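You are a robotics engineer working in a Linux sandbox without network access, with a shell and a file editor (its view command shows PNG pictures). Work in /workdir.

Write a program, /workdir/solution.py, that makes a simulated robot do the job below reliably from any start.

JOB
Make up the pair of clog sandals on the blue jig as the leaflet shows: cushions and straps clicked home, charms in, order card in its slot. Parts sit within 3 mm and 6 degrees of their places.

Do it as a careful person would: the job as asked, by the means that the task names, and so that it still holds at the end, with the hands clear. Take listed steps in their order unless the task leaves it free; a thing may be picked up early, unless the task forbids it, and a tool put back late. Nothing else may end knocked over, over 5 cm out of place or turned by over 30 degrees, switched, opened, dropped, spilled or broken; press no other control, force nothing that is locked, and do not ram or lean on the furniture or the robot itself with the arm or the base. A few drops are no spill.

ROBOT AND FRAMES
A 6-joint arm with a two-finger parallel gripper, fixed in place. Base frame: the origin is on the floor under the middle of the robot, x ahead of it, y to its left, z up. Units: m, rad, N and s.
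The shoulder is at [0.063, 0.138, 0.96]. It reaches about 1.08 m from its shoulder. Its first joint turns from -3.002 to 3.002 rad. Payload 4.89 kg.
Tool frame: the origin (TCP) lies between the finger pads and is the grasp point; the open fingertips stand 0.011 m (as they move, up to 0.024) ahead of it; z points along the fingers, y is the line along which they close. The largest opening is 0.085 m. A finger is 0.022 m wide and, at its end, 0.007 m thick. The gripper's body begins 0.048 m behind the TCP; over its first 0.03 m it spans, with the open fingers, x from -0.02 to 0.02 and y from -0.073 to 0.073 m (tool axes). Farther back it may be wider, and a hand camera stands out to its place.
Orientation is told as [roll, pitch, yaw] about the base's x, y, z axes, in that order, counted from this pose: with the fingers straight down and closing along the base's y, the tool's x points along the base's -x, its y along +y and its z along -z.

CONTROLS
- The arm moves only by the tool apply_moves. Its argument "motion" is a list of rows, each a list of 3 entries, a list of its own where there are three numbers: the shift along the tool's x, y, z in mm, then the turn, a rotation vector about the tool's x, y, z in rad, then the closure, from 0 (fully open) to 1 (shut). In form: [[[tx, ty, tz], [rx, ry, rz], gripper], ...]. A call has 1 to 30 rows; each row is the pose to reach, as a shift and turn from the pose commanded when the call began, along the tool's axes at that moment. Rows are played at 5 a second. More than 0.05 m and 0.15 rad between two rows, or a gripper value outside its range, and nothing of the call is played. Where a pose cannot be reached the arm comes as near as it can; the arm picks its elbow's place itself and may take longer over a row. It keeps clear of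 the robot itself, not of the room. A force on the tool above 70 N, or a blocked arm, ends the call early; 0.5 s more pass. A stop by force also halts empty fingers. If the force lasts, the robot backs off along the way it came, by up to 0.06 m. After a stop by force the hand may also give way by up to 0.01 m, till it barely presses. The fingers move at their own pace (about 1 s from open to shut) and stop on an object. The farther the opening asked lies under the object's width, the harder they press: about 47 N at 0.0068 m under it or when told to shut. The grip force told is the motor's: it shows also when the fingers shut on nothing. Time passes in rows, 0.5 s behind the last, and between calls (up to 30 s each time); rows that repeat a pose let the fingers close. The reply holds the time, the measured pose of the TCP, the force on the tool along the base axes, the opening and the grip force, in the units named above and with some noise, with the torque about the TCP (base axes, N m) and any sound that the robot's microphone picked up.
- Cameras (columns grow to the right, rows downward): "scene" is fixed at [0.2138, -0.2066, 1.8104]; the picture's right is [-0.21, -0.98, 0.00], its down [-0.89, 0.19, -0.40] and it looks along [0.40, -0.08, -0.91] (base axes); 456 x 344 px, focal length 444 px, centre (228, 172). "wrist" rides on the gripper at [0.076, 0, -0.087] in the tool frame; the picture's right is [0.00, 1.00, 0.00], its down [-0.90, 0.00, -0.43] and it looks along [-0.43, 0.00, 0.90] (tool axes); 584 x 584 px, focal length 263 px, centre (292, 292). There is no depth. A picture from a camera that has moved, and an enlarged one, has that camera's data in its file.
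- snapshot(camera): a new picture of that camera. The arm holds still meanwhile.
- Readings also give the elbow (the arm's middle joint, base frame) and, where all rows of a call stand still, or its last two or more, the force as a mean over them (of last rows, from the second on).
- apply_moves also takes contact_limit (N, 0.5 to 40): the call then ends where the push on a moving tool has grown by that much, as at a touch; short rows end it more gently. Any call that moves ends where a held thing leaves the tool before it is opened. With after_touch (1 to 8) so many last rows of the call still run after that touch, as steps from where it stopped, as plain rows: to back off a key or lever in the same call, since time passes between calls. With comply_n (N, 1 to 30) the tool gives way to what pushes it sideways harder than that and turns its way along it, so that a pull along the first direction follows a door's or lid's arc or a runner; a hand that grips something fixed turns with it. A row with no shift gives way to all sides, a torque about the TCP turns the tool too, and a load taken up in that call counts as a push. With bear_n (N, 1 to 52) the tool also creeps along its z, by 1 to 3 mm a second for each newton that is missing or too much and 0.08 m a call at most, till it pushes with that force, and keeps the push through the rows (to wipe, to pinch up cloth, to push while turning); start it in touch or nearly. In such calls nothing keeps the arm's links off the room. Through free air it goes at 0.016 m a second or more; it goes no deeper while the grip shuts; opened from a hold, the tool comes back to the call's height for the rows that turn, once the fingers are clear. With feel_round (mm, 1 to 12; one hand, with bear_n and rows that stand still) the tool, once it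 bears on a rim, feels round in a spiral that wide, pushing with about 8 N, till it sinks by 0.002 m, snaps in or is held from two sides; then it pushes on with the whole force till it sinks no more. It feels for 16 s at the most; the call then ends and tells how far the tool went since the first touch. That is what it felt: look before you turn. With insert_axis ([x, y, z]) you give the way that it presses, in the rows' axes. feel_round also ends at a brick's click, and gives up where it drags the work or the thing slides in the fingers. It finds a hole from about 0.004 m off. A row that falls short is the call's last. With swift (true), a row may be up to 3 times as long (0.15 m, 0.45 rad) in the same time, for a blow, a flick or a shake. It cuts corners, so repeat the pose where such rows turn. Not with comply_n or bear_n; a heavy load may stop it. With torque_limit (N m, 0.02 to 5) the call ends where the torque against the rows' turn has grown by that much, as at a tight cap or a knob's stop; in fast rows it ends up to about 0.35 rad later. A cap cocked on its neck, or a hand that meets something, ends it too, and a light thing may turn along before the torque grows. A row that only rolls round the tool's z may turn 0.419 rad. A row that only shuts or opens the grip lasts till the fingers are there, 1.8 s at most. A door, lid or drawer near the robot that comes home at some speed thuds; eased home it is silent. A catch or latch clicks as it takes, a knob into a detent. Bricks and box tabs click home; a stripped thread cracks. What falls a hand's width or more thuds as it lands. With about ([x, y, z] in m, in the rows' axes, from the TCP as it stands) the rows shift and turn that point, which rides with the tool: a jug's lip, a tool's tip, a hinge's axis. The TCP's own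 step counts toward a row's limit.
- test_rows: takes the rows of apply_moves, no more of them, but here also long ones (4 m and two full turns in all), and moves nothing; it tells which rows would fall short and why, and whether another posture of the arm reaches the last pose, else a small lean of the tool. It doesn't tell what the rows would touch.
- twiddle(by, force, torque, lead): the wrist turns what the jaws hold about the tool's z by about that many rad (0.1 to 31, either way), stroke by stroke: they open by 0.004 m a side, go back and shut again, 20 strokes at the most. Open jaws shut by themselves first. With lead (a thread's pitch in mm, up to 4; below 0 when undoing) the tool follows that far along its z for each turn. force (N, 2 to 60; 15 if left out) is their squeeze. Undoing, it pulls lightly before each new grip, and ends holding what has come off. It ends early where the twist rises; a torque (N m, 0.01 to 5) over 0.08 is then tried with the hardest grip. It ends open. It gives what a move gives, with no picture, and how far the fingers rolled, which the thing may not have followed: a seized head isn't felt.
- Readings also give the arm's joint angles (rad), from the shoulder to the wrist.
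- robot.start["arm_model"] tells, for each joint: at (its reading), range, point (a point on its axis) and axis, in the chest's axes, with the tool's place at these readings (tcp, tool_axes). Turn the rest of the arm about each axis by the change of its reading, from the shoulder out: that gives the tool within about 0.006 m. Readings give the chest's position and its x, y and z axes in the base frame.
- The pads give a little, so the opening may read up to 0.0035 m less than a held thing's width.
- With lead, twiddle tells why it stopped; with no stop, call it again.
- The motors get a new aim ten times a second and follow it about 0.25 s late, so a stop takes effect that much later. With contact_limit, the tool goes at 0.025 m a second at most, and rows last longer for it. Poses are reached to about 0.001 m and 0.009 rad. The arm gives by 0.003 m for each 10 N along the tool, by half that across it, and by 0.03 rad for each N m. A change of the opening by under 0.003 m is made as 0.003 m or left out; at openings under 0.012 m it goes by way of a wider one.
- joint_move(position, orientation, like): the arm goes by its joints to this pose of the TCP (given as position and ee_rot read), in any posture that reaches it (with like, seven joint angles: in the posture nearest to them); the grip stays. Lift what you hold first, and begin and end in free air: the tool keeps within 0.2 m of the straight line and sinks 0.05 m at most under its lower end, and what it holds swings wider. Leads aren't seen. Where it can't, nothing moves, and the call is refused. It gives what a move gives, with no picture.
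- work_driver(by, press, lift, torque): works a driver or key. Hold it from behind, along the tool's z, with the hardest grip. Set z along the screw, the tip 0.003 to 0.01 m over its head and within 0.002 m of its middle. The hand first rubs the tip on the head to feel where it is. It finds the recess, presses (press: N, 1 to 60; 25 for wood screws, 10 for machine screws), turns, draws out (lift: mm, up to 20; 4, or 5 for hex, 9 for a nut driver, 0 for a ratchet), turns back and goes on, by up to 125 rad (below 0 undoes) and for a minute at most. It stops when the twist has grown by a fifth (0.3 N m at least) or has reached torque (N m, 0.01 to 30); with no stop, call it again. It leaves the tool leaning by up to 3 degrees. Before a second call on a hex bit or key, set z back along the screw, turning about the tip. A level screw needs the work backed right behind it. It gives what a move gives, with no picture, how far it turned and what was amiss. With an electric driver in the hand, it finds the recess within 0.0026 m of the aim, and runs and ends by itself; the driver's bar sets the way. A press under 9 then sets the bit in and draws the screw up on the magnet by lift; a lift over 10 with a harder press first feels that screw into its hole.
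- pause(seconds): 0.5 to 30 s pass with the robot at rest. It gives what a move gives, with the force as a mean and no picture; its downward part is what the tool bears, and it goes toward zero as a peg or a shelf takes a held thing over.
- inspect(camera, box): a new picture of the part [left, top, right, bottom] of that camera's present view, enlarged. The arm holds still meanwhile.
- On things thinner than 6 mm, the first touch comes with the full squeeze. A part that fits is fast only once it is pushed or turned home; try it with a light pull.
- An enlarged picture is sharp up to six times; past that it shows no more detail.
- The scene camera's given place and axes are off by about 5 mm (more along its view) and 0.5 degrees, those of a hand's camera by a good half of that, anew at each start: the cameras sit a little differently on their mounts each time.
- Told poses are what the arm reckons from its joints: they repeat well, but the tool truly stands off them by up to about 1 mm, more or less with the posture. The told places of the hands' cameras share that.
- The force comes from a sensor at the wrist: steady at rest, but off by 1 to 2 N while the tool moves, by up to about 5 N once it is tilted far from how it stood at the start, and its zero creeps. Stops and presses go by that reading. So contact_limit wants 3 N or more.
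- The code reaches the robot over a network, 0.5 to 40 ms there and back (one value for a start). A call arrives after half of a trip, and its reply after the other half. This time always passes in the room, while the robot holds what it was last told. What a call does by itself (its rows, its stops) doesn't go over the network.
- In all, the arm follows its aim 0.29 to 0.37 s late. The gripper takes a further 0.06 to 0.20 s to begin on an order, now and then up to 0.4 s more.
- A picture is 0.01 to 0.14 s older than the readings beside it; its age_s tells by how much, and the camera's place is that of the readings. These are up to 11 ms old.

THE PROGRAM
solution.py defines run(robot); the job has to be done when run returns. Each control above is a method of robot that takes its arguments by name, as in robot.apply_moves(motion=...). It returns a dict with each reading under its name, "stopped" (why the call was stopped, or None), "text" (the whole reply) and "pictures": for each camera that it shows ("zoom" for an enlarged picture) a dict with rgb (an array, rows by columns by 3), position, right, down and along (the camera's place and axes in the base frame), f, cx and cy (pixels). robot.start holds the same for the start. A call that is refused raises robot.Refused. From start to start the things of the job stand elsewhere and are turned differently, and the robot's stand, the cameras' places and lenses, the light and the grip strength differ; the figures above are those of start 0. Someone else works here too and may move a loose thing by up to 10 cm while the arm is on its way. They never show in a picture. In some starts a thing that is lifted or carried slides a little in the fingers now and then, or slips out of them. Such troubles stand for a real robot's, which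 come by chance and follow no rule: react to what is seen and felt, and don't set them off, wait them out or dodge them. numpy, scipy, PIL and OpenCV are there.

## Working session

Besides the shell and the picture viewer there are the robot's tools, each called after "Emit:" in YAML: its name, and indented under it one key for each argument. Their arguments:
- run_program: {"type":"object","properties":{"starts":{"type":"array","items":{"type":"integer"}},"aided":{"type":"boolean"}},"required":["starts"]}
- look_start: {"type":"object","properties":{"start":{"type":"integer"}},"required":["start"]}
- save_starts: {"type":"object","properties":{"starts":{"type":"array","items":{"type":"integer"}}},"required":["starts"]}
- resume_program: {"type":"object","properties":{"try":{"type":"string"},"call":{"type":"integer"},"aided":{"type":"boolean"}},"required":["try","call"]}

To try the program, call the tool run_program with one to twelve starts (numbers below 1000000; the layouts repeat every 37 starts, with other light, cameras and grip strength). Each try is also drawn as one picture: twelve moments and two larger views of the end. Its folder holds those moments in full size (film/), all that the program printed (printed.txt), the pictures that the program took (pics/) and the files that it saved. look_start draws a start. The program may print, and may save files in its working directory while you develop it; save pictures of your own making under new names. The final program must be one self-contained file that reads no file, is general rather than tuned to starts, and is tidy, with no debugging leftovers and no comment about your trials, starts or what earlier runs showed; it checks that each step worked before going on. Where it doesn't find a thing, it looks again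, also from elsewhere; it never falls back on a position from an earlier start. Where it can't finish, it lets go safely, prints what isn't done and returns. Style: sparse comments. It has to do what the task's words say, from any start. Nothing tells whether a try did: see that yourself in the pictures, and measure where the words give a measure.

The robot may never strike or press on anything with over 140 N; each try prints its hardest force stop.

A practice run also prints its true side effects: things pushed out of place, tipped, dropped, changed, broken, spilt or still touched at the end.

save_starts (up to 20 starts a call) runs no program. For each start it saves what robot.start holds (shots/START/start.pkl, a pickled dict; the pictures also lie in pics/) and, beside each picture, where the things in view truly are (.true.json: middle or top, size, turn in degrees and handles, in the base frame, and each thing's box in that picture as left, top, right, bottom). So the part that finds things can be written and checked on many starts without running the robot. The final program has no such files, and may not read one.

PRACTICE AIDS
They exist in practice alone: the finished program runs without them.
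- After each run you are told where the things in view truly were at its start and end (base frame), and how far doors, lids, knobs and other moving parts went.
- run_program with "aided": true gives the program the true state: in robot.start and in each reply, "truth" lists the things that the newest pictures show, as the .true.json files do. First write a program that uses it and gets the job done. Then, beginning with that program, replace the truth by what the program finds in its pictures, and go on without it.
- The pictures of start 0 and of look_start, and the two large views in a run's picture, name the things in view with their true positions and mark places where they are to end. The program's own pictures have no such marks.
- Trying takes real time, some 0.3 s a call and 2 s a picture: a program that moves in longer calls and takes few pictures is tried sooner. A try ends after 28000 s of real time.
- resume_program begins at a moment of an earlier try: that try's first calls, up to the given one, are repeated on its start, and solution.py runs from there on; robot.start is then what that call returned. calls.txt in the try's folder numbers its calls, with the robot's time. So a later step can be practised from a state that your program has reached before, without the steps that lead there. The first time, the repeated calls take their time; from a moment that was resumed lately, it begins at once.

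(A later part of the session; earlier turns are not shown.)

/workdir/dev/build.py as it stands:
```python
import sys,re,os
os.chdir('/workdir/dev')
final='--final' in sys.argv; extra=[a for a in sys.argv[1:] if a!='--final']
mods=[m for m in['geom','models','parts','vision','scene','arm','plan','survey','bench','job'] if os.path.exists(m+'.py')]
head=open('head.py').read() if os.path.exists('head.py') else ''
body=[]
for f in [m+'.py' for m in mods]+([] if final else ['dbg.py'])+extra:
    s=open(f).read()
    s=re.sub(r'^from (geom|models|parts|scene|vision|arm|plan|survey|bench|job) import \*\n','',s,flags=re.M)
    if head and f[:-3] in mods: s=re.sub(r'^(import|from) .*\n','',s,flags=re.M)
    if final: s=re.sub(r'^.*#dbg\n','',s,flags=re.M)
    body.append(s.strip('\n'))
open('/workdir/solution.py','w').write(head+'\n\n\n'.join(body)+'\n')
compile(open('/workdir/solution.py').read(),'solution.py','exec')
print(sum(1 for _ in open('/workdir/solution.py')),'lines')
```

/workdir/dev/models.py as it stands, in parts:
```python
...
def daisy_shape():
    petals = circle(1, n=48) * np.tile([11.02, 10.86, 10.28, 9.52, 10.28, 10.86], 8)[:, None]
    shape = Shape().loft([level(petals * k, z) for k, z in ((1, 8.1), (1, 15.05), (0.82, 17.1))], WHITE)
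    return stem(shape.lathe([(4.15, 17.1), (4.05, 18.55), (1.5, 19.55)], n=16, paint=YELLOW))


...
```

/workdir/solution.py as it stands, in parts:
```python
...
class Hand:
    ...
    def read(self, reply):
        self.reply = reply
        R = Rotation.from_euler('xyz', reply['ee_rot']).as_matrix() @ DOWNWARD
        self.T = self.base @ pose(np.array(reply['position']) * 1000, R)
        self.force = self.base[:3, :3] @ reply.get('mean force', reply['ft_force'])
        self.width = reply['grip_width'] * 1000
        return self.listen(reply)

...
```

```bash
        q = np.einsum('ni,nij->nj', sights[:, :3], (poses @ hand.mount)[:, :3, :3])
        across, down = np.degrees(np.arctan2(q[:, 0], q[:, 2])), np.degrees(np.arctan2(q[:, 1], q[:, 2]))
        half = np.degrees(np.arctan((must or radius) / distance))
        cost = np.abs(down + 17) / 40 + np.abs(across) / 40 + np.abs(sights[:, 3] - np.radians(slants[0])) * 5
        cost += 0.5 * np.max([down + half - 8, half - down - 47, np.abs(across) + half - 47, 0 * down], 0)
        cost += np.abs(hand.arm.roll(poses) - hand.arm.roll(hand.aim)) / 3
        cost += np.linalg.norm(poses[:, :3, 3] - hand.aim[:3, 3], axis=1) / 600
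        for view in earlier:
            apart = np.degrees(np.arccos(np.clip(sights[:, :3] @ unit(point - view.T[:3, 3]), -1, 1)))
            cost += np.maximum(65 - apart, 0) / 12
        if hidden_by is not None:
            rays = point - sights[:, None, :3] * np.arange(3, 120, 3)[:, None]
            cost += 3 * (rays[..., 2] < height_at(hidden_by, rays)).any(1)
        cost[self.space.clearance(poses, 0, FULL_OPEN, 20) <= 20] = np.inf
        if np.isinf(cost.min()):
            raise Trouble('there is no place to look from')
        self.travel(poses[cost.argmin()], FULL_OPEN)
        return self.scene.weigh(hand.look(point + np.r_[level(circle(radius, n=8), 0), [EZ * min(radius, 45)]], 3))

    def get_bearings(self):
        """Find the jig, the camera's true mount and the leaflet; the jig gives the work frame."""
        hand, scene = self.hand, self.scene
        for _ in range(3):
            jig = find_jig(hand)
            if jig is not None:
                hand.set_frame(jig)
                jig, misfit = calibrate(hand)
                hand.set_frame(jig)
                log('jig', inv(hand.base), misfit, 'mount', inv(MOUNT) @ hand.mount)  #dbg
                if misfit < 0.8:
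                    break
        else:
            raise Trouble('the jig was not found')
        for y in (0, 60, -60):
            T = pose([0, y, 300], turn(-EY * 0.8) @ DOWNWARD)
            check(hand.play(hand.sweep(hand.aim, T) + [T]))
            leaflet = find_leaflet(hand.look())
            if leaflet is not None:
                scene.fix(LEAFLET, leaflet)
                break
        else:
            raise Trouble('the leaflet was not found')
        T = pose([76, 0, 290], DOWNWARD)
        check(hand.play(hand.sweep(hand.aim, T) + [T]))
        scene.learn_light([hand.look()])
        self.map_room()

    def survey(self, spots):
        views = [self.gaze(np.array([x, y, 0.0]), 200, 390, (0, 10, 20, 30, 40), must=150) for x, y in spots]
        self.scene.review(views)
        self.map_room()
        keep('survey', views, self.scene.loose)  #dbg
        log('missing', [(k.name, self.scene.missing(k)) for k in KINDS if self.scene.missing(k)], 'least', min([(round(t.score, 2), t.kind.name) for t in self.scene.loose] or [0]))  #dbg

    def look_round(self, point, radius=140):
        views = []
        for _ in range(2):
            views.append(self.gaze(np.r_[point[:2], 0], radius + 40, 2.7 * radius, (15, 25, 35), views, radius))
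        self.scene.review(views)
        self.map_room()
        keep('round', views, self.scene.loose)  #dbg
        log('missing', [(k.name, self.scene.missing(k)) for k in KINDS if self.scene.missing(k)])  #dbg

    def close_ups(self, thing):
        kind, views = thing.kind, []
        self.map_room(thing)
        hidden_by = self.space.heights
        self.map_room()
        distance, slants = (330, (20, 30, 40)) if kind.large else (165, (45, 35, 25, 12)) if kind.small else (195, (33, 43, 23, 10))
        for _ in range(3 if kind.small else 2):
            radius = kind.size / 2 + (15 if kind.large else 28)
            views.append(self.gaze(thing.middle, radius, distance, slants, views, kind.size / 2, hidden_by))
        return views

    def examine(self, thing):
        """Look closely at a loose part and put its pose right."""
        scene, kind = self.scene, thing.kind
        views = self.close_ups(thing)
        scene.loose.remove(thing)
        found = scene.settle(kind, thing.T, views)
        if kind.small or found.score < SURE:
            for view in views[:2]:
                other = scene.identify(kind, view, view.project(thing.middle), 8 * view.scale(thing.middle), views)
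                found = max(found, other, key=lambda t: t.score)
        keep('examine', views, [found])  #dbg
        log('examined', kind.name, found.score, found.T, 'tilt', angle(found.T[:3, 2], EZ), 'moved', found.middle - thing.middle)  #dbg
        if found.score < 0.5:
            scene.phantoms.append(thing)
            raise Trouble(f'the {kind.name} is not where it was seen')
        thing.T, thing.score = found.T, found.score
        scene.loose.append(thing)

    def free_spots(self, kind):
        """Up to three roomy places on the board, the nearer the better."""
        heights, shoulder, spots = self.space.heights, self.hand.arm.shoulder, []
        flat = cv2.distanceTransform(np.uint8(np.abs(heights) < 0.5), cv2.DIST_L2, 3)
        free = cv2.distanceTransform(np.uint8(heights < 0.5), cv2.DIST_L2, 3)
        x, y = np.indices(heights.shape) + MAP_CORNER[:, None, None]
        score = np.minimum(np.minimum(free, 75), flat + 67 - kind.size / 2) - 0.03 * np.hypot(x - shoulder[0], y - shoulder[1])
        score[flat < min(kind.size / 2, 60) + 5] = -np.inf
        while len(spots) < 3 and np.isfinite(score.max()):
            i = np.unravel_index(score.argmax(), score.shape)
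            spots.append(np.array([x[i], y[i], 0]))
            score[np.hypot(x - x[i], y - y[i]) < 90] = -np.inf
        return spots

    def stages(self, kind, T):
        """Ways to set a part down on the board, grouped by stance, the handiest stance first."""
        tilt, spots = angle(T[:3, 2], EZ), self.free_spots(kind)
        if kind.small:
            ups = np.array(charm_ups(45, *[a for a in (82,) if a < tilt - 20]) + [turn(EY * np.radians(tilt)) @ EZ] * (tilt > 60))
            ups = ups @ turn(EZ * np.arctan2(T[2, 1], T[2, 0])).T
        else:
            ups = [EZ] + [R[2] for R in kind.stances(T[:3, :3]) if R[2, 2] < 0.9]
        for up in ups:
            places = []
            for spot in spots:
                for yaw in range(0, 360, 30):
                    R = turn(EZ * np.radians(yaw)) @ tipped(np.eye(3), up)
                    place = self.scene.rest(kind, pose(spot - R @ kind.middle, R))
                    if np.abs(height_at(self.space.roomy, apply(place, kind.dust))).max() < 0.5:
                        places.append(place)
            yield places
EOF
cat > job.py <<'EOF'
from bench import *

CHARM_TURNS = range(0, 360, 45)
STRAP_SEAT = 12.0


class Step:
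    """One part to fit. Its seat is given on the part of an earlier step; it engages `entry` above the seat,
    may be let go `slack` above it, and may stand at any of the turns."""

    def __init__(self, name, kind, base, seat, entry, slack, turns=(0,), clicks=False):
        self.name, self.kind, self.base, self.seat = name, kind, base, pose(seat)
        self.entry, self.slack, self.turns, self.clicks = entry, slack, turns, clicks
        self.thing, self.tries = None, 0

    def place(self, turned=0):
        """A sole has some play on its pins, and is set straight along the jig."""
        T = self.base.thing.T @ self.seat
        if self.kind.large:
            T = pose(T[:3, 3], self.base.base.thing.T[:3, :3])
        return T @ spin(EZ, turned)


def leaflet_steps():
    jig = Step('jig', JIG_KIND, None, (0, 0, 0), 0, 0)
    jig.thing, rounds = Thing(JIG_KIND, np.eye(4)), []
    for side, word, sole_kind in ((1, 'left', LEFT_SOLE), (-1, 'right', RIGHT_SOLE)):
        tip = Step(f'{word} heel tip', TIP, jig, (POCKET_X, side * POCKET_Y, JIG_TOP), 4, 1.5)
        heel = Step(f'{word} heel', HEEL, tip, (0, 0, 8), 37, 6)
        sole = Step(f'{word} sole', sole_kind, tip, (0, 0, 0), 21, 0)
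        cushion = Step(f'{word} cushion', CUSHION, sole, (0, 0, 40), 5, 1.5, (0, 180), True)
        toe, instep = (Step(f'{word} {kind.name}', kind, sole, (x, -side * y, STRAP_SEAT), 10, 4, (0, 180), True)
                       for kind, (x, y, _) in ((TOE_STRAP, TOE_SLOTS), (INSTEP_STRAP, INSTEP_SLOTS)))
        daisies = [Step(f'{word} daisy {n}', DAISY, toe, (0, y, 31.4), 8, 4, CHARM_TURNS) for n, y in ((1, 13.5), (2, -13.5))]
        stud = Step(f'{word} stud', STUD, instep, (0, 0, 41.4), 8, 4, CHARM_TURNS)
        rounds.append([[tip], [heel], [sole], [cushion], [toe], [instep], daisies, [stud]])
    card = Step('order card', CARD, jig, (CARD_X, 0, 18), 11, 4)
    return [step for left, right in zip(*rounds) for step in left + right] + [card]


def misplacement(kind, A, B):
    """How far a part's middle lies from where it should, and by how many degrees it is turned."""
    turned = angle(A[:3, 2], B[:3, 2]) if kind.small else np.degrees(np.linalg.norm(offset(A, B)[3:]))
    return np.linalg.norm(apply(A, kind.middle) - apply(B, kind.middle)), turned


class Job(Bench):
    def __init__(self, robot):
        super().__init__(robot)
        self.steps = leaflet_steps()
        self.held = self.source = self.focus = None
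        STATE['job'] = self  #dbg

    def plan(self, thing, step=None):
        """A grip that takes the part to the step's seat, or else to a better place on the board."""
        kind, plan = thing.kind, None
        costs, gaps = pick_costs(self.space, kind, thing.T)
        if step:
            plan = best_place(self.space, kind, costs, gaps, [step.place(turned) for turned in step.turns], step.slack)
        if plan is None and np.isfinite(costs).any():
            plans = (best_place(self.space, kind, costs, gaps, places, 1.0, True) for places in self.stages(kind, thing.T))
            plan = next(filter(None, plans), None)
        if plan:  #dbg
            log('plan', 'staged' if plan.staged else 'direct', 'cost', plan.cost, 'w', plan.width, 'gap', plan.gap, 'short', plan.short, 'slants', slant(thing.T @ plan.grip), slant(plan.place @ plan.grip), 'place', plan.place)  #dbg
        return plan

    def pick(self, thing, plan):
        hand, scene, kind = self.hand, self.scene, thing.kind
        opened = opening_for(plan.width, plan.gap)
        self.map_room()
        self.travel(backed(thing.T @ plan.grip, BACK_OFF), opened)
        view, others = scene.weigh(hand.look(thing.points(), 8)), scene.neighbours(kind, thing.T)
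        T = refine(kind.shape, thing.T, [view], (2.5, 1.5, 1), np.array([0.8, 0.8, 0.3, 0.01, 0.01, 0.03]), others=others).T
        score = scene.judge(kind, T, [view], scene.fixed[2:] + others)
        keep('hover', [view], [Thing(kind, T, score)])  #dbg
        log('hover', score, offset(thing.T, T)[:3], offset(thing.T, T)[3:] * 57.3)  #dbg
        if score < 0.4:
            raise Trouble(f'the {kind.name} has moved')
        thing.T = T
        stopped = hand.play(hand.line(T @ plan.grip, 5) + [T @ plan.grip], contact_limit=6)
        if not stopped:
            hand.grip(max(plan.width - (5 if kind is CUSHION else 9), 0))
        log('gripped', hand.width, 'of', plan.width, 'force', hand.reply['grasp_force'], hand.force, stopped, offset(T @ plan.grip, hand.T)[:3])  #dbg
        if stopped or not hand.holds() or not -4 < hand.width - plan.width < 3:
            hand.grip(opened)
            hand.move(backed(hand.aim, BACK_OFF), 10)
            raise Trouble(f'the fingers did not get hold of the {kind.name}')
        self.held, self.source = Thing(kind, inv(hand.T) @ T), T
        self.held.T[1, 3] = inv(plan.grip)[1, 3]
        scene.loose.remove(thing)
        self.map_room()
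        check(hand.move(pose((45 if kind is HEEL else 25) * EZ) @ hand.aim, 8))

    def see_held(self):
        """Put right the held part's pose in the tool's frame."""
        hand, held, kind = self.hand, self.held, self.held.kind
        if not hand.holds():
            raise Trouble(f'the {kind.name} has slipped out')
        view = self.scene.weigh(hand.look(apply(hand.T, held.points()), 10))
        local, pivot, shape = view.seen_from(view.tool), (finger_reach(hand.width) - 10) * EZ, kind.shape
        if kind is CUSHION:
            across = np.abs(held.T[1, :2])
            shape = cushion_shape(1 + (hand.width / (across @ [50.4, 41.8]) - 1) * (1.4 * across - 0.4) * across.max())
        lever = np.linalg.norm(held.T[:3, 3] - pivot)

        def fit(T, shift, tilt):
            spread = np.array([shift, 0.3 + 0.02 * lever, shift, 0.02, tilt, 0.02])
            return refine(shape, T, [local], (2.5, 1.5, 1, 0.6), spread, 400)

        best = fit(held.T, 0.8, 0.03)
        first = best.score  #dbg
        if best.score < 0.85:
            slid = [fit(T, 1.5, 0.05) for T in slips(shape, held.T, local, pivot)]
            best = max([best] + [other for other in slid if other.score > best.score + 0.04], key=lambda f: f.score)
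        log('in hand', first, best.score, offset(held.T, best.T)[:3], offset(held.T, best.T)[3:] * 57.3)  #dbg
        keep('in hand', [view], [Thing(kind, view.tool @ best.T, best.score)])  #dbg
        held.T, held.score = best.T, best.score

    def carry(self, place, height):
        """Bring the held part to that height over a place, however it has slid in the fingers."""
        hand = self.hand
        for _ in range(3):
            above = pose(height * EZ) @ place
            T = above @ inv(self.held.T)
            if not hand.arm.links(T)[0]:
                raise Trouble(f'the {self.held.kind.name} is held too awkwardly')
            if np.linalg.norm(offset(hand.aim, T)[:2]) < 30 and np.linalg.norm(offset(hand.aim, T)[3:]) < 0.5:
                check(hand.move(T, 10))
            else:
                self.travel(T, load=apply(self.held.T, self.held.kind.dust))
            self.see_held()
            shift, turned = misplacement(self.held.kind, hand.T @ self.held.T, above)
            if shift < 4 and turned < 4:
                break

    def refit(self, thing, view, hiding=(), doubt=1.0):
        """Fit a part that stands level at a known height. Returns how well it shows."""
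        others = self.scene.neighbours(thing.kind, thing.T) + list(hiding)
        spread = np.array([doubt, doubt, 0.01, 1e-4, 1e-4, doubt / thing.kind.size])
        fit = refine(thing.kind.shape, thing.T, [view], (2.5, 1.5, 1, 0.6), spread, 600, others)
        log('refit', thing.kind.name, fit.score, fit.seen, offset(thing.T, fit.T)[:2], offset(thing.T, fit.T)[5] * 57.3, '->', fit.T[:2, 3], rotvec(fit.T)[2] * 57.3)  #dbg
        keep('refit', [view], [Thing(thing.kind, fit.T, fit.score)])  #dbg
        if fit.score > 0.45:
            thing.T = fit.T
        return fit

    def see_seat(self, step):
        if not step.kind.large:
            around = apply(step.place(), level(circle(step.kind.size / 2 + 12, n=8), step.entry * (step.kind is not HEEL)))
            view = self.hand.look(around)
            self.refit(step.base.thing, view, [(step.kind.shape, view.tool @ self.held.T)])

    def lower(self, step, place, feel):
        """Bring the held part down into its seat. Returns whether it went in."""
        hand = self.hand
        seated = place @ inv(self.held.T)
        short = max(0, 1.2 - self.space.clearance(seated[None], hand.width, opening_for(hand.width, 3))[0])
        if short > step.slack + 1.5:
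            raise Trouble(f'the {step.kind.name} is held too awkwardly')
        near = pose((step.entry + 2.5) * EZ) @ seated
        if hand.move(pose(3 * EZ) @ near, 5, contact_limit=5) or hand.land(near):
            return False
        rest = max(short, float(step.clicks))
        goal = pose((short - 1 if short > 1 else -4) * EZ) @ seated

        def is_in():
            log('   lowered', offset(seated, hand.T)[:3], 'short', short, hand.force, (hand.reply['stopped'] or '')[:60])  #dbg
            return hand.holds() and hand.T[2, 3] - seated[2, 3] < rest + min(2.5, (step.entry - rest) / 2)

        for limit in (5, 6 if step.kind is CARD else 12):
            hand.move(pose((goal[2, 3] - hand.aim[2, 3]) * EZ) @ hand.aim, 1 if step.kind is CARD else 2, contact_limit=limit)
            if is_in():
                return True
        if feel and hand.holds():
            hand.play([hand.aim] * 3, bear_n=9, feel_round=3, insert_axis=(-hand.aim[2, :3]).tolist())
            log('   felt', hand.reply['text'][-300:])  #dbg
            return is_in()
        return False

    def let_go(self, back):
        hand = self.hand
        hand.grip(opening_for(hand.width, 3.5))
        self.held = None
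        check(hand.move(back @ hand.aim, 10))

    def insert(self, step, plan):
        hand, kind = self.hand, step.kind
        turned = np.degrees(rotvec(inv(step.place()) @ plan.place)[2])
        for attempt in range(4):
            self.carry(step.place(turned), step.entry + (14 if attempt else 22))
            self.see_seat(step)
            if self.lower(step, step.place(turned), attempt > 0):
                break
            check(hand.move(pose(8 * EZ) @ hand.aim, 4))
        else:
            raise Trouble(f'the {kind.name} does not go in')
        thing = Thing(kind, step.place(turned))
        self.scene.loose.append(thing)
        self.let_go(pose(40 * EZ))
        self.confirm(step, thing)

    def press(self, thing, force, spot=(0, 0)):
        """Press on a part's top with the shut fingertips, up to that force or till it clicks."""
        hand, clicks = self.hand, self.hand.clicks
        top = apply(thing.T, [*spot, thing.kind.shape.vertices[:, 2].max()])
        rolls = np.radians(np.arange(-150, 151, 15))
        poses = np.array([hand.arm.with_roll(top + (finger_reach(0) + 8) * EZ, -EZ, roll) for roll in rolls])
        self.map_room(thing)
        cost = np.abs(rolls - hand.arm.roll(hand.aim)) + 10 * np.maximum(14 - self.space.clearance(poses, 0, 0), 0)
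        self.map_room()
        self.travel(pose(15 * EZ) @ poses[cost.argmin()], 0)
        check(hand.move(poses[cost.argmin()], 8))
        zero = hand.force
        hand.move(pose(-14 * EZ) @ hand.aim, 2, contact_limit=4)
        log('   touch', hand.T[2, 3] - finger_reach(0) - top[2])  #dbg
        for _ in range(16):
            push = hand.force - zero
            if hand.clicks > clicks or push[2] > force or hand.T[2, 3] < top[2] + finger_reach(0) - 7:
                break
            # The arm yields slantwise; giving way to the sideways force keeps the jig from being dragged.
            if hand.play([pose(np.r_[0.35 * push[:2], -3]) @ hand.aim]):
                break
            log('   press', hand.T[:3, 3] - top - finger_reach(0) * EZ, hand.force - zero, hand.clicks - clicks)  #dbg
        check(hand.move(pose((35 + hand.T[2, 3] - hand.aim[2, 3]) * EZ) @ hand.aim, 8))

    def sits(self, thing, place):
        """Whether the part is seen at its place; a doubt is settled from several sides."""
        thing.T = place
        fit = self.refit(thing, self.hand.look(thing.points(), 8))
        shift, turned = misplacement(thing.kind, thing.T, place)
        if fit.score > 0.65 and shift < 1.4 + thing.kind.large and turned < 3:
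            return True
        views, others = self.close_ups(thing), self.scene.neighbours(thing.kind, thing.T)
        fit = refine(thing.kind.shape, place, views, (5, 3, 2, 1.2, 0.8), np.array([3, 3, 3, 0.1, 0.1, 0.1]), 300, self.scene.fixed[2:] + others)
        thing.T = fit.T
        shift, turned = misplacement(thing.kind, thing.T, place)
        keep('sits', views, [Thing(thing.kind, fit.T, fit.score)])  #dbg
        log('sits?', fit.score, shift, turned, offset(place, fit.T)[:3])  #dbg
        if fit.score > 0.55 and shift < 2.3 + thing.kind.large / 2 and turned < 5.5:
            thing.T = pose(np.r_[fit.T[:2, 3], place[2, 3]], tipped(fit.T[:3, :3], EZ))
            return True
        return False

    def confirm(self, step, thing):
        """See that the part sits, press it home where it needs that, and count it as fitted."""
        hand, place, clicks = self.hand, thing.T, self.clicks_before
        self.focus = thing.middle
        if hand.clicks == clicks and not self.sits(thing, place):
            lean = offset(place, thing.T)
            if step.kind is CARD or np.linalg.norm(lean[:2]) > 2 or not 0 < lean[2] < step.entry - 1.5:
                raise Trouble(f'the {step.kind.name} does not sit in its place')
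            self.press(thing, 8)
            if not self.sits(thing, place):
                raise Trouble(f'the {step.kind.name} does not sit in its place')
        if step.clicks:
            ends = [(12, 0), (-12, 0)] if step.kind is CUSHION else [(0, 17), (0, -17)]
            for spot in [(0, 0)] + ends:
                if hand.clicks == clicks:
                    self.press(thing, 55, spot)
            if hand.clicks == clicks:
                raise Trouble(f'the {step.kind.name} does not click')
        self.scene.loose.remove(thing)
        step.thing = thing
        self.scene.set_fitted(self.scene.fitted + [thing])
        self.map_room()
        if step.kind is HEEL:
            self.refit(step.base.thing, hand.look(step.base.thing.points(), 8))

    def set_down(self, place):
        hand, kind = self.hand, self.held.kind
        self.carry(place, 25)
        down = place @ inv(self.held.T)
        hand.move(pose(-3 * EZ) @ down, 2, contact_limit=3.5)
        log('set down', offset(down, hand.T)[:3])  #dbg
        thing = Thing(kind, hand.T @ self.held.T)
        self.scene.loose.append(thing)
        self.focus = thing.middle
        self.let_go(pose(25 * EZ) if abs(thing.T[2, 2]) > 0.9 else pose(-BACK_OFF * hand.aim[:3, 2]))
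        self.map_room()

    def clear_round(self, thing):
        """Move aside a loose part that keeps the fingers from this one."""
        near = [other for other in self.scene.loose if other is not thing and other.kind is not CARD
                and np.linalg.norm(other.middle - thing.middle) < (other.kind.size + thing.kind.size) / 2 + 70]
        near.sort(key=lambda other: np.linalg.norm(other.points() - thing.middle, axis=1).min())
        for blockers in [[other] for other in near] + [near]:
            self.map_room(thing, *blockers)
            if blockers and self.plan(thing):
                for other in blockers:
                    self.focus = other.middle
                    self.examine(other)
                    self.map_room(other)
                    plan = self.plan(other)
                    if plan:
                        self.pick(other, plan)
                        return self.set_down(plan.place)
        raise Trouble(f'the {thing.kind.name} cannot be taken')

    def attempt(self, step):
        things = [thing for thing in self.scene.loose if thing.kind is step.kind]
        if not things:
            self.focus = None
            return self.survey(NEAR_SIDES + ELSEWHERE)
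        things.sort(key=lambda thing: np.linalg.norm(thing.middle - step.place()[:3, 3]))
        for thing in things:
            self.focus = thing.middle
            self.examine(thing)
            self.map_room(thing)
            plan = self.plan(thing, step)
            if plan:
                self.pick(thing, plan)
                self.clicks_before = self.hand.clicks if step.clicks else None
                return self.set_down(plan.place) if plan.staged else self.insert(step, plan)
        self.clear_round(things[0])

    def recover(self):
        """Empty the hand, and see afresh how things lie where the trouble was."""
        hand = self.hand
        hand.rest(1.0)
        if self.held and hand.holds():
            hand.move(pose(30 * EZ) @ hand.aim, 6)
            self.map_room()
            self.set_down(self.source)
        elif self.held:
            self.focus, self.held = hand.T[:3, 3], None
        hand.move(pose(25 * EZ) @ hand.aim, 10)
        if self.focus is not None:
            self.map_room()
            self.look_round(self.focus)

    def assemble(self):
        troubled = False
        for step in self.steps:
            while step.thing is None:
                step.tries += 1
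                if step.tries > 12:
                    raise Trouble(f'the {step.name} could not be fitted')
                try:
                    if troubled:
                        self.recover()
                    troubled = False
                    log('==', step.name, step.tries)  #dbg
                    self.attempt(step)
                except Trouble as trouble:
                    log('TROUBLE', trouble)  #dbg
                    troubled = True


def run(robot):
    job = Job(robot)
    try:
        job.get_bearings()
        job.survey(NEAR_SIDES)
        job.assemble()
        job.travel(HOME, FULL_OPEN)
    except Trouble as trouble:
        print('Stopped:', trouble)
    undone = [step.name for step in job.steps if step.thing is None]
    print('Not done: ' + ', '.join(undone) if undone else 'The sandals are made up.')
EOF
python3 - <<'EOF'
def sub(f,a,b,n=1):
    s=open(f).read(); assert a in s,(f,a); open(f,'w').write(s.replace(a,b) if n==0 else s.replace(a,b,n))
sub('arm.py','''def finger_reach(width):''','''def check(stopped):
    if stopped:
        raise Trouble(stopped)


def finger_reach(width):''')
sub('job.py','''        hand, place, clicks = self.hand, thing.T, self.clicks_before
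        self.focus = thing.middle
        if hand.clicks == clicks and not self.sits(thing, place):''','''        hand, place = self.hand, thing.T
        self.focus = thing.middle
        if not self.sits(thing, place) and not (step.clicks and hand.clicks > clicks):''')
sub('job.py',"    def confirm(self, step, thing):","    def confirm(self, step, thing, clicks):")
sub('job.py',"        self.confirm(step, thing)","        self.confirm(step, thing, clicks)")
sub('job.py','''        hand, kind = self.hand, step.kind
        turned =''','''        hand, kind, clicks = self.hand, step.kind, self.hand.clicks
        turned =''')
sub('job.py',"                self.clicks_before = self.hand.clicks if step.clicks else None\n","")
sub('dbg.py','''    try:
        plain_run(Spy(robot))
''','''    try:
        plain_run(Spy(robot))
        audit(robot)
''')
sub('dbg.py','''def run(robot):''','''def audit(robot):
    job = STATE['job']
    hand = job.hand
    if 'truth' not in robot.start:
        return
    jig = Thing(JIG_KIND, np.eye(4))
    job.refit(jig, hand.look(jig.points(), 5), doubt=3.0)
    seen = {}
    for box in ([0, 0, 292, 584], [292, 0, 584, 584]):
        r = robot.inspect(camera='wrist', box=box)
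        for t in r['truth'] if isinstance(r['truth'], list) else r['truth']['things']:
            seen[t['name'], tuple(t['centre'])] = t
    for step in job.steps:
        b = step.base
        T = step.seat
        while b.base:
            T, b = b.seat @ T, b.base
        want = apply(jig.T @ T, step.kind.middle)
        key = step.kind.name.split()[-1] if not step.kind.small else step.kind.name
        key = {'heel': 'clog heel', 'strap': step.kind.name}.get(key, key)
        c = [(np.linalg.norm(apply(hand.base, np.array(t['centre']) * 1000) - want), i, t) for i, t in enumerate(seen.values()) if key in t['name']]
        if c:
            d, _, t = min(c)
            log('AUDIT', step.name, apply(hand.base, np.array(t['centre']) * 1000) - want, 'yaw', t['yaw'] + np.degrees(rotvec(hand.base)[2]), 'tilt', t['tilt'])
        else:
            log('AUDIT', step.name, 'unseen')


def run(robot):''')
sub('dbg.py',"r['text'].replace('\\n', ' | ')[:900]","re.sub(r'(joint angles|elbow|chest position|chest axes|joints allow)[^|]*\\|? ?', '', r['text'].replace('\\n', ' | '))[:700]")
sub('dbg.py',"import pickle, time, sys","import pickle, time, sys, re")
sub('dbg.py',"""    finally:
        job = STATE.get('job')
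        log('cpu', time.process_time() - STATE['t0'])
        extra = job and""","""    finally:
        job = STATE.get('job')
        log('cpu', time.process_time() - STATE['t0'])
        extra = job and""")
EOF
cd ..; python3 dev/build.py; python3 -m pyflakes solution.py 2>&1 | head
cat > tmp/t1.py <<'EOF'
import sys,time; sys.path.insert(0,'/workdir/dev')
from shots import *
np.set_printoptions(precision=2,suppress=True,linewidth=160)
e,S=load('011_start3'); sc=scene_of(e)
for n,(name,data,things) in S.items():
    if name=='in hand':
        v=sc.weigh(view_of(data[0])); kind,T,s=things[0]; H=inv(v.tool)@T; local=v.seen_from(v.tool); pivot=(finger_reach(v.width)-10)*EZ; shape=kind.shape
        if kind is CUSHION:
            across = np.abs(H[1, :2]); shape = cushion_shape(1 + (v.width / (across @ [50.4, 41.8]) - 1) * (1.4 * across - 0.4) * across.max())
        lever=np.linalg.norm(H[:3,3]-pivot)
        def fit(T, shift, tilt):
            spread = np.array([shift, 0.3 + 0.02 * lever, shift, 0.02, tilt, 0.02])
            return refine(shape, T, [local], (2.5, 1.5, 1, 0.6), spread, 400)
        b=fit(H,.8,.03); t=time.time()
        H2=pose(pivot+[3,0,-6],turn(EY*.12))@pose(-pivot)@H
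        sl=[fit(T,1.5,.05) for T in slips(shape,H2,local,pivot)]; c=max(sl,key=lambda f:f.score)
        print(n,kind.name,'%.2f'%b.score,offset(H,b.T)[:3],'| %.2f'%c.score,offset(H,c.T)[:3],offset(H,c.T)[3:]*57.3,'%.1fs'%(time.time()-t))
EOF
OMP_NUM_THREADS=1 python3 tmp/t1.py
```

```text
2011 lines
python3.13: No module named pyflakes
4 heel tip 0.87 [-0.07  0.01  0.12] | 0.87 [-0.11  0.02  0.19] [-0.04 -0.02  0.03] 0.3s
8 heel tip 0.87 [-0.06  0.01  0.1 ] | 0.87 [-0.06  0.01  0.13] [-0.01  0.08  0.04] 0.3s
12 heel 0.93 [ 0.02  0.   -0.02] | 0.93 [0.   0.   0.01] [ 0.   -0.04 -0.01] 0.4s
17 heel 0.91 [ 0.   -0.   -0.01] | 0.92 [-0.07  0.    0.11] [ 0.01 -0.19  0.  ] 0.4s
22 left sole 0.82 [ 0.01  0.16 -0.16] | 0.82 [ 0.01  0.16 -0.17] [-0.21  0.09  0.05] 0.4s
27 right sole 0.73 [ 0.1  -0.26 -0.4 ] | 0.74 [ 0.2  -0.35 -0.87] [ 0.22  0.44 -0.16] 0.4s
32 cushion 0.78 [-0.25  0.17  0.37] | 0.78 [-0.22  0.18  0.39] [-0.2   1.86 -0.12] 0.3s
37 cushion 0.77 [-0.33 -0.31  0.4 ] | 0.77 [-0.19 -0.32  2.08] [-0.09 -7.82 -0.01] 0.3s
42 toe strap 0.79 [-0.08  0.02  0.  ] | 0.79 [-0.66 -0.02 -0.51] [ 0.02 -1.29  0.02] 0.2s
47 toe strap 0.88 [ 0.05 -0.02  0.06] | 0.86 [ 0.56 -0.03  0.7 ] [ 0.08  1.38 -0.  ] 0.2s
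52 instep strap 0.58 [-0.09 -0.17  0.15] | 0.81 [-0.25  0.11  3.34] [-0.3   0.96 -0.29] 0.2s
57 instep strap 0.82 [-0.    0.01  0.01] | 0.82 [-0.    0.01  0.01] [0.01 0.01 0.02] 0.3s
62 daisy 0.85 [-0.31  0.02  0.4 ] | 0.86 [-1.47  0.05  1.32] [ 0.01 -2.71  0.04] 0.1s
67 daisy 0.85 [-0.31  0.02  0.36] | 0.84 [-1.22  0.05  1.04] [-0.1  -2.35  0.04] 0.1s
72 daisy 0.85 [-0.23 -0.    0.31] | 0.85 [-1.28 -0.    1.12] [ 0.05 -2.34 -0.06] 0.1s
77 daisy 0.82 [-0.12  0.    0.18] | 0.83 [ 0.35  0.   -0.33] [-0.03  1.48  0.01] 0.2s
82 stud 0.80 [-0.13 -0.04  0.16] | 0.85 [-1.02 -0.    1.76] [0.22 1.34 0.14] 0.1s
87 stud 0.92 [-0.05  0.02  0.15] | 0.91 [-0.98  0.01  0.54] [ 0.02 -3.09 -0.04] 0.2s
92 order card 0.90 [-0.06  0.01  0.03] | 0.92 [ 1.55 -0.06 -4.48] [-0.14 -0.41  0.09] 0.2s
```

```bash
cd /workdir; sed -i 's/np.tile(\[11.02, 10.86, 10.28, 9.52, 10.28, 10.86\], 8)/np.tile([10.92, 10.76, 10.18, 9.43, 10.18, 10.76], 8)/' dev/models.py; python3 dev/build.py; cat > tmp/names.py <<'EOF'
import ast,builtins,sys
src=open('/workdir/solution.py').read(); t=ast.parse(src)
defs=set(dir(builtins))
for n in ast.walk(t):
    if isinstance(n,(ast.FunctionDef,ast.ClassDef)): defs.add(n.name)
    if isinstance(n,ast.Name) and isinstance(n.ctx,ast.Store): defs.add(n.id)
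    if isinstance(n,ast.arg): defs.add(n.arg)
    if isinstance(n,ast.alias): defs.add((n.asname or n.name).split('.')[0])
    if isinstance(n,ast.ExceptHandler) and n.name: defs.add(n.name)
used={n.id for n in ast.walk(t) if isinstance(n,ast.Name) and isinstance(n.ctx,ast.Load)}|{n.attr for n in ast.walk(t) if isinstance(n,ast.Attribute)}
print('undefined',{n.id for n in ast.walk(t) if isinstance(n,ast.Name) and isinstance(n.ctx,ast.Load)}-defs)
print('unused',{n.name for n in ast.walk(t) if isinstance(n,(ast.FunctionDef,ast.ClassDef))}-used-{'__init__','run','__getattr__'}, {x.id for n in t.body if isinstance(n,ast.Assign) for tt in n.targets for x in ast.walk(tt) if isinstance(x,ast.Name)}-used)
EOF
python3 tmp/names.py
```

```text
2011 lines
undefined set()
unused set() set()
```

Emit:
run_program:
  starts: [0,1,2,4,5,6]
  aided: true

```text
start 0: the program crashed; ended at 921 s after 520 calls; force stops 0; side effects: none; picture: runs/014_start0/film.png
truly, at the start (base frame, m): pinned heel tip middle [0.769, 0.044, 0.771], turned -27.0 degrees; clog heel middle [0.812, -0.041, 0.757], turned 130.0 degrees; left clog sole middle [0.757, -0.127, 0.769], turned -45.0 degrees; daisy charm middle [0.904, 0.01, 0.759], turned -153.0 degrees; daisy charm middle [0.853, -0.11, 0.759], turned -14.0 degrees; stud charm middle [0.839, 0.106, 0.759], turned -138.0 degrees; pinned heel tip middle [0.329, -0.414, 0.771], turned -45.0 degrees; clog heel middle [0.392, -0.477, 0.757], turned -45.0 degrees; right clog sole middle [0.484, -0.414, 0.769], turned -45.0 degrees; daisy charm middle [0.29, -0.506, 0.759], turned 131.0 degrees; daisy charm middle [0.571, -0.593, 0.759], turned 121.0 degrees; stud charm middle [0.321, -0.633, 0.749], turned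 -23.0 degrees; order card middle [0.598, -0.535, 0.774], turned -135.0 degrees; heel cushion middle [0.882, 0.093, 0.752], turned 134.0 degrees; heel cushion middle [0.334, -0.551, 0.753], turned 161.0 degrees; toe strap middle [0.942, -0.119, 0.764], turned -125.0 degrees
truly, at the end (base frame, m): pinned heel tip middle [0.607, -0.18, 0.785], turned -46.0 degrees; clog heel middle [0.607, -0.18, 0.779], turned -46.0 degrees; left clog sole middle [0.669, -0.243, 0.783], turned -45.0 degrees; daisy charm middle [0.633, -0.382, 0.817], turned -136.0 degrees; daisy charm middle [0.708, -0.306, 0.817], turned -135.0 degrees; stud charm middle [0.688, -0.258, 0.827], turned -38.0 degrees; pinned heel tip middle [0.527, -0.261, 0.785], turned -45.0 degrees; clog heel middle [0.527, -0.261, 0.779], turned -45.0 degrees; right clog sole middle [0.589, -0.323, 0.783], turned -45.0 degrees; daisy charm middle [0.652, -0.363, 0.817], turned 89.0 degrees; daisy charm middle [0.727, -0.287, 0.817], turned -45.0 degrees; stud charm middle [0.321, -0.633, 0.749], turned -23.0 degrees; order card middle [0.598, -0.534, 0.774], turned -135.0 degrees; heel cushion middle [0.607, -0.181, 0.808], turned -43.0 degrees; heel cushion middle [0.527, -0.261, 0.808], turned -45.0 degrees; toe strap middle [0.718, -0.297, 0.795], turned 135.0 degrees
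Traceback (most recent call last):
  File "solution.py", line 2005, in run
    plain_run(Spy(robot))
    ~~~~~~~~~^^^^^^^^^^^^
  File "solution.py", line 1919, in run
    job.assemble()
    ~~~~~~~~~~~~^^
  File "solution.py", line 1908, in assemble
    self.attempt(step)
    ~~~~~~~~~~~~^^^^^^
  File "solution.py", line 1875, in attempt
    plan = self.plan(thing, step)
  File "solution.py", line 1628, in plan
    plan = next(filter(None, plans), None)
  File "solution.py", line 1627, in <genexpr>
    plans = (best_place(self.space, kind, costs, gaps, places, 1.0, True) for places in self.stages(kind, thing.T))
                                                                                        ~~~~~~~~~~~^^^^^^^^^^^^^^^
  File "solution.py", line 1554, in stages
    ups = np.array(charm_ups(45, *[a for a in (82,) if a < tilt - 20]) + [turn(EY * np.radians(tilt)) @ EZ] * (tilt > 60))
                                                                         ~~~~~~~~~~~~~~~~~~~~~~~~~~~~~~~~~~~^~~~~~~~~~~~~
TypeError: can't multiply sequence by non-int of type 'numpy.bool'

start 1: the program ran to its end; ended at 171 s after 114 calls; force stops 0; side effects: none; picture: runs/014_start1/film.png
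truly, at the start (base frame, m): pinned heel tip middle [0.653, 0.009, 0.771], turned 142.0 degrees; clog heel middle [0.713, 0.069, 0.757], turned 129.0 degrees; left clog sole middle [0.615, -0.127, 0.769], turned -45.0 degrees; daisy charm middle [0.774, -0.081, 0.759], turned 174.0 degrees; daisy charm middle [0.941, -0.151, 0.75], turned -36.0 degrees; stud charm middle [0.766, -0.008, 0.759], turned -117.0 degrees; pinned heel tip middle [0.177, -0.431, 0.771], turned -10.0 degrees; clog heel middle [0.251, -0.477, 0.757], turned -45.0 degrees; right clog sole middle [0.332, -0.41, 0.769], turned -45.0 degrees; daisy charm middle [0.173, -0.584, 0.759], turned 163.0 degrees; daisy charm middle [0.193, -0.548, 0.759], turned -50.0 degrees; stud charm middle [0.313, -0.501, 0.759], turned 78.0 degrees; order card middle [0.457, -0.534, 0.774], turned -135.0 degrees; heel cushion middle [0.661, 0.141, 0.751], turned -136.0 degrees; heel cushion middle [0.078, -0.455, 0.753], turned 91.0 degrees; toe strap middle [0.824, -0.237, 0.76], turned -45.0 degrees
truly, at the end (base frame, m): pinned heel tip middle [0.465, -0.181, 0.785], turned -45.0 degrees; clog heel middle [0.713, 0.069, 0.757], turned 129.0 degrees; left clog sole middle [0.615, -0.127, 0.769], turned -45.0 degrees; pinned heel tip middle [0.177, -0.431, 0.771], turned -10.0 degrees; clog heel middle [0.251, -0.477, 0.757], turned -45.0 degrees; right clog sole middle [0.332, -0.41, 0.769], turned -45.0 degrees; daisy charm middle [0.173, -0.584, 0.759], turned 163.0 degrees; daisy charm middle [0.193, -0.548, 0.759], turned -50.0 degrees; stud charm middle [0.313, -0.501, 0.759], turned 78.0 degrees; order card middle [0.457, -0.534, 0.774], turned -135.0 degrees; heel cushion middle [0.661, 0.141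, 0.751], turned -136.0 degrees; heel cushion middle [0.078, -0.455, 0.753], turned 91.0 degrees; toe strap middle [0.824, -0.237, 0.76], turned -45.0 degrees; toe strap middle [0.31, -0.571, 0.764], turned 39.0 degrees; instep strap middle [0.374, -0.644, 0.761], turned 128.0 degrees
Stopped: the right heel tip could not be fitted
Not done: right heel tip, left heel, right heel, left sole, right sole, left cushion, right cushion, left toe strap, right toe strap, left instep strap, right instep strap, left daisy 1, left daisy 2, right daisy 1, right daisy 2, left stud, right stud, order card

start 2: the program crashed; ended at 976 s after 531 calls; force stops 0; side effects: none; picture: runs/014_start2/film.png
truly, at the start (base frame, m): pinned heel tip middle [0.893, 0.005, 0.771], turned -132.0 degrees; clog heel middle [0.921, -0.154, 0.757], turned -146.0 degrees; left clog sole middle [0.757, -0.127, 0.769], turned -45.0 degrees; daisy charm middle [0.849, 0.079, 0.759], turned -53.0 degrees; pinned heel tip middle [0.357, -0.436, 0.771], turned 124.0 degrees; clog heel middle [0.389, -0.53, 0.757], turned -42.0 degrees; right clog sole middle [0.473, -0.41, 0.769], turned -45.0 degrees; daisy charm middle [0.373, -0.639, 0.757], turned -43.0 degrees; daisy charm middle [0.31, -0.518, 0.759], turned 103.0 degrees; stud charm middle [0.233, -0.523, 0.75], turned -156.0 degrees; order card middle [0.598, -0.534, 0.774], turned -135.0 degrees; heel cushion middle [0.832, 0.049, 0.753], turned 149.0 degrees; heel cushion middle [0.251, -0.445, 0.753], turned 84.0 degrees; toe strap middle [0.753, 0.026, 0.764], turned 56.0 degrees; toe strap middle [0.469, -0.693, 0.764], turned -44.0 degrees; instep strap middle [1.056, -0.121, 0.757], turned 13.0 degrees
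truly, at the end (base frame, m): left clog sole middle [0.669, -0.243, 0.783], turned -45.0 degrees; daisy charm middle [0.633, -0.381, 0.817], turned -45.0 degrees; daisy charm middle [0.728, -0.287, 0.817], turned -46.0 degrees; stud charm middle [1.013, -0.022, 0.75], turned 156.0 degrees; right clog sole middle [0.589, -0.322, 0.783], turned -45.0 degrees; daisy charm middle [0.653, -0.362, 0.817], turned 45.0 degrees; daisy charm middle [0.709, -0.306, 0.817], turned 89.0 degrees; stud charm middle [0.233, -0.523, 0.75], turned -156.0 degrees; order card middle [0.598, -0.534, 0.774], turned -135.0 degrees; heel cushion middle [0.607, -0.181, 0.808], turned 134.0 degrees; heel cushion middle [0.527, -0.26, 0.808], turned -45.0 degrees; toe strap middle [0.718, -0.297, 0.795], turned -46.0 degrees; toe strap middle [0.643, -0.371, 0.795], turned -45.0 degrees; instep strap middle [0.604, -0.342, 0.8], turned -45.0 degrees; instep strap middle [0.689, -0.258, 0.8], turned -45.0 degrees
Traceback (most recent call last):
  File "solution.py", line 2005, in run
    plain_run(Spy(robot))
    ~~~~~~~~~^^^^^^^^^^^^
  File "solution.py", line 1919, in run
    job.assemble()
    ~~~~~~~~~~~~^^
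  File "solution.py", line 1908, in assemble
    self.attempt(step)
    ~~~~~~~~~~~~^^^^^^
  File "solution.py", line 1875, in attempt
    plan = self.plan(thing, step)
  File "solution.py", line 1628, in plan
    plan = next(filter(None, plans), None)
  File "solution.py", line 1627, in <genexpr>
    plans = (best_place(self.space, kind, costs, gaps, places, 1.0, True) for places in self.stages(kind, thing.T))
                                                                                        ~~~~~~~~~~~^^^^^^^^^^^^^^^
  File "solution.py", line 1554, in stages
    ups = np.array(charm_ups(45, *[a for a in (82,) if a < tilt - 20]) + [turn(EY * np.radians(tilt)) @ EZ] * (tilt > 60))
                                                                         ~~~~~~~~~~~~~~~~~~~~~~~~~~~~~~~~~~~^~~~~~~~~~~~~
TypeError: can't multiply sequence by non-int of type 'numpy.bool'

start 4: the program ran to its end; ended at 181 s after 128 calls; force stops 0; side effects: none; picture: runs/014_start4/film.png
truly, at the start (base frame, m): pinned heel tip middle [0.701, -0.01, 0.771], turned 29.0 degrees; clog heel middle [0.613, -0.061, 0.757], turned -105.0 degrees; left clog sole middle [0.58, -0.162, 0.769], turned -45.0 degrees; daisy charm middle [0.712, -0.305, 0.759], turned -6.0 degrees; daisy charm middle [0.696, 0.09, 0.75], turned 137.0 degrees; stud charm middle [0.781, -0.274, 0.75], turned -121.0 degrees; pinned heel tip middle [0.152, -0.449, 0.771], turned -45.0 degrees; clog heel middle [0.215, -0.512, 0.757], turned -45.0 degrees; right clog sole middle [0.313, -0.452, 0.769], turned -55.0 degrees; daisy charm middle [0.126, -0.546, 0.759], turned 115.0 degrees; daisy charm middle [0.098, -0.47, 0.759], turned 43.0 degrees; stud charm middle [0.07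, -0.503, 0.759], turned -54.0 degrees; order card middle [0.421, -0.57, 0.774], turned -135.0 degrees; heel cushion middle [0.607, 0.069, 0.753], turned 80.0 degrees; heel cushion middle [0.116, -0.621, 0.75], turned 120.0 degrees; toe strap middle [0.731, -0.179, 0.764], turned 60.0 degrees
truly, at the end (base frame, m): pinned heel tip middle [0.43, -0.216, 0.785], turned -45.0 degrees; clog heel middle [0.613, -0.061, 0.757], turned -105.0 degrees; left clog sole middle [0.58, -0.162, 0.769], turned -45.0 degrees; daisy charm middle [0.712, -0.305, 0.759], turned -6.0 degrees; daisy charm middle [0.696, 0.09, 0.75], turned 137.0 degrees; pinned heel tip middle [0.152, -0.449, 0.771], turned -45.0 degrees; clog heel middle [0.215, -0.512, 0.757], turned -45.0 degrees; right clog sole middle [0.313, -0.452, 0.769], turned -55.0 degrees; daisy charm middle [0.126, -0.546, 0.759], turned 115.0 degrees; daisy charm middle [0.098, -0.47, 0.759], turned 43.0 degrees; stud charm middle [0.07, -0.503, 0.759], turned -54.0 degrees; order card middle [0.421, -0.57, 0.774], turned -135.0 degrees; heel cushion middle [0.607, 0.069, 0.753], turned 80.0 degrees; heel cushion middle [0.116, -0.621, 0.75], turned 120.0 degrees; toe strap middle [0.731, -0.179, 0.764], turned 61.0 degrees; toe strap middle [0.275, -0.622, 0.764], turned -105.0 degrees
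Stopped: the right heel tip could not be fitted
Not done: right heel tip, left heel, right heel, left sole, right sole, left cushion, right cushion, left toe strap, right toe strap, left instep strap, right instep strap, left daisy 1, left daisy 2, right daisy 1, right daisy 2, left stud, right stud, order card

start 5: the program ran to its end; ended at 377 s after 249 calls; force stops 0; side effects: none; picture: runs/014_start5/film.png
truly, at the start (base frame, m): pinned heel tip middle [0.744, -0.043, 0.769], turned 155.0 degrees; clog heel middle [0.559, -0.081, 0.757], turned -67.0 degrees; left clog sole middle [0.58, -0.233, 0.769], turned -45.0 degrees; daisy charm middle [0.614, 0.028, 0.748], turned -22.0 degrees; daisy charm middle [0.871, -0.236, 0.759], turned -137.0 degrees; stud charm middle [0.722, -0.121, 0.759], turned -17.0 degrees; pinned heel tip middle [0.212, -0.6, 0.771], turned -35.0 degrees; clog heel middle [0.098, -0.676, 0.754], turned 57.0 degrees; right clog sole middle [0.297, -0.516, 0.769], turned -45.0 degrees; daisy charm middle [0.081, -0.537, 0.759], turned 37.0 degrees; stud charm middle [0.166, -0.486, 0.759], turned 104.0 degrees; order card middle [0.421, -0.641, 0.774], turned -135.0 degrees; heel cushion middle [0.613, -0.007, 0.753], turned -140.0 degrees; heel cushion middle [0.036, -0.597, 0.753], turned 8.0 degrees; toe strap middle [0.687, -0.154, 0.764], turned -130.0 degrees; toe strap middle [0.244, -0.747, 0.769], turned -40.0 degrees
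truly, at the end (base frame, m): pinned heel tip middle [0.35, -0.366, 0.785], turned -45.0 degrees; clog heel middle [0.429, -0.287, 0.779], turned -45.0 degrees; left clog sole middle [0.492, -0.349, 0.783], turned -45.0 degrees; daisy charm middle [0.614, 0.028, 0.748], turned -22.0 degrees; daisy charm middle [0.871, -0.236, 0.759], turned -137.0 degrees; stud charm middle [0.722, -0.121, 0.759], turned -17.0 degrees; pinned heel tip middle [0.43, -0.287, 0.785], turned -45.0 degrees; clog heel middle [0.35, -0.366, 0.779], turned -45.0 degrees; right clog sole middle [0.413, -0.428, 0.783], turned -45.0 degrees; daisy charm middle [0.081, -0.537, 0.759], turned 37.0 degrees; stud charm middle [0.166, -0.486, 0.759], turned 104.0 degrees; order card middle [0.421, -0.641, 0.774], turned -135.0 degrees; heel cushion middle [0.43, -0.287, 0.808], turned 135.0 degrees; heel cushion middle [0.036, -0.597, 0.753], turned 7.0 degrees; toe strap middle [0.687, -0.154, 0.764], turned -130.0 degrees; toe strap middle [0.245, -0.747, 0.769], turned -40.0 degrees
Stopped: the right cushion could not be fitted
Not done: right cushion, left toe strap, right toe strap, left instep strap, right instep strap, left daisy 1, left daisy 2, right daisy 1, right daisy 2, left stud, right stud, order card

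start 6: the program ran to its end; ended at 168 s after 117 calls; force stops 0; side effects: none; picture: runs/014_start6/film.png
truly, at the start (base frame, m): pinned heel tip middle [0.583, -0.018, 0.771], turned -45.0 degrees; clog heel middle [0.711, -0.013, 0.757], turned 82.0 degrees; left clog sole middle [0.58, -0.162, 0.769], turned -45.0 degrees; daisy charm middle [0.435, -0.079, 0.75], turned 70.0 degrees; daisy charm middle [0.797, -0.141, 0.759], turned 68.0 degrees; stud charm middle [0.73, -0.154, 0.759], turned -47.0 degrees; pinned heel tip middle [0.127, -0.449, 0.771], turned -157.0 degrees; clog heel middle [0.215, -0.513, 0.757], turned -45.0 degrees; right clog sole middle [0.297, -0.446, 0.769], turned -45.0 degrees; daisy charm middle [0.098, -0.56, 0.759], turned 100.0 degrees; order card middle [0.421, -0.57, 0.774], turned -135.0 degrees; heel cushion middle [0.596, 0.07, 0.753], turned 59.0 degrees; heel cushion middle [0.145, -0.558, 0.753], turned -68.0 degrees; toe strap middle [0.681, -0.126, 0.764], turned -32.0 degrees; toe strap middle [0.255, -0.595, 0.764], turned -178.0 degrees; instep strap middle [0.766, -0.231, 0.761], turned 158.0 degrees
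truly, at the end (base frame, m): pinned heel tip middle [0.429, -0.216, 0.785], turned -45.0 degrees; clog heel middle [0.711, -0.013, 0.757], turned 82.0 degrees; left clog sole middle [0.58, -0.162, 0.769], turned -45.0 degrees; daisy charm middle [0.435, -0.079, 0.75], turned 70.0 degrees; daisy charm middle [0.797, -0.141, 0.759], turned 68.0 degrees; stud charm middle [0.73, -0.154, 0.759], turned -47.0 degrees; pinned heel tip middle [0.127, -0.449, 0.771], turned -157.0 degrees; clog heel middle [0.215, -0.513, 0.757], turned -45.0 degrees; right clog sole middle [0.297, -0.446, 0.769], turned -45.0 degrees; daisy charm middle [0.202, -0.679, 0.757], turned -179.0 degrees; daisy charm middle [0.098, -0.56, 0.759], turned 100.0 degrees; order card middle [0.421, -0.57, 0.774], turned -135.0 degrees; heel cushion middle [0.596, 0.07, 0.753], turned 59.0 degrees; heel cushion middle [0.145, -0.558, 0.753], turned -68.0 degrees; toe strap middle [0.681, -0.126, 0.764], turned -33.0 degrees; toe strap middle [0.255, -0.595, 0.764], turned -177.0 degrees
Stopped: the right heel tip could not be fitted
Not done: right heel tip, left heel, right heel, left sole, right sole, left cushion, right cushion, left toe strap, right toe strap, left instep strap, right instep strap, left daisy 1, left daisy 2, right daisy 1, right daisy 2, left stud, right stud, order card
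```

```bash
cd /workdir; for s in 0 1 2 4 5 6; do echo "--- $s"; grep TROUBLE runs/014_start$s/log.txt | cut -c1-130 | uniq -c -f1 | head -5; done; grep -v shot runs/014_start1/log.txt | cut -c1-170 | sed -n 1,26p
```

```text
--- 0
      1 c226 TROUBLE stopped in row 7: the held thing left the tool; the commanded pose is now the measured one
      1 c349 TROUBLE stopped in row 13: the held thing left the tool; the commanded pose is now the measured one
--- 1
     12 c56 TROUBLE fell short
--- 2
      1 c129 TROUBLE the left sole has moved
--- 4
     12 c70 TROUBLE fell short
--- 5
     12 c191 TROUBLE fell short
--- 6
     12 c59 TROUBLE fell short
c15 jig [494.7 -290.2 748.1]r[-0.0 0.0 -45.0] 0.21 mount [2.4 -1.2 0.6]r[0.0 0.2 -0.2]
c35 missing [] least (np.float64(0.64), 'daisy')
c35 == left heel tip 1
c39 examined heel tip 0.87 [-99.6 323.0 1.0]r[0.3 -0.3 -173.1] tilt 0.27 moved [-0.1 -0.1 1.0]
c39 plan direct cost 0.07 w 30.00 gap 6.00 short 0.00 slants 0.27 0.00 place [-98.6 56.5 15.0]r[0.0 0.0 0.0]
c41 hover 0.93 [-0.4 0.2 -0.1] [0.0 -0.1 -0.0]
c43 gripped 30.00 of 30.00 force 42.20 [-0.0 -0.4 1.2] None [-0.2 0.1 0.4]
c46 in hand 0.82 0.82 [-0.3 -0.1 0.5] [0.1 0.3 -0.2]
c47 refit jig 0.79 0.13 [0.1 -0.7] -0.01 -> [0.1 -0.7] -0.01
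c49    landed 0 [0.3 -0.2 0.1] [0.1 -0.1 -0.0]
c50    lowered [-0.1 -0.4 -0.6] short 0 [0.8 -0.4 1.2] stopped in row 6: the force on the tool changed by as much a
c53 refit heel tip 0.87 0.95 [0.3 0.2] 0.12 -> [-98.2 56.0] 0.11
c53 == right heel tip 1
c56 TROUBLE fell short
c61 TROUBLE fell short
c66 TROUBLE fell short
c71 TROUBLE fell short
c76 TROUBLE fell short
c81 TROUBLE fell short
c86 TROUBLE fell short
c91 TROUBLE fell short
c96 TROUBLE fell short
c101 TROUBLE fell short
c106 TROUBLE fell short
c111 TROUBLE fell short
c112 refit jig 0.77 0.28 [-0.3 0.0] -0.07 -> [-0.3 0.0] -0.07
```

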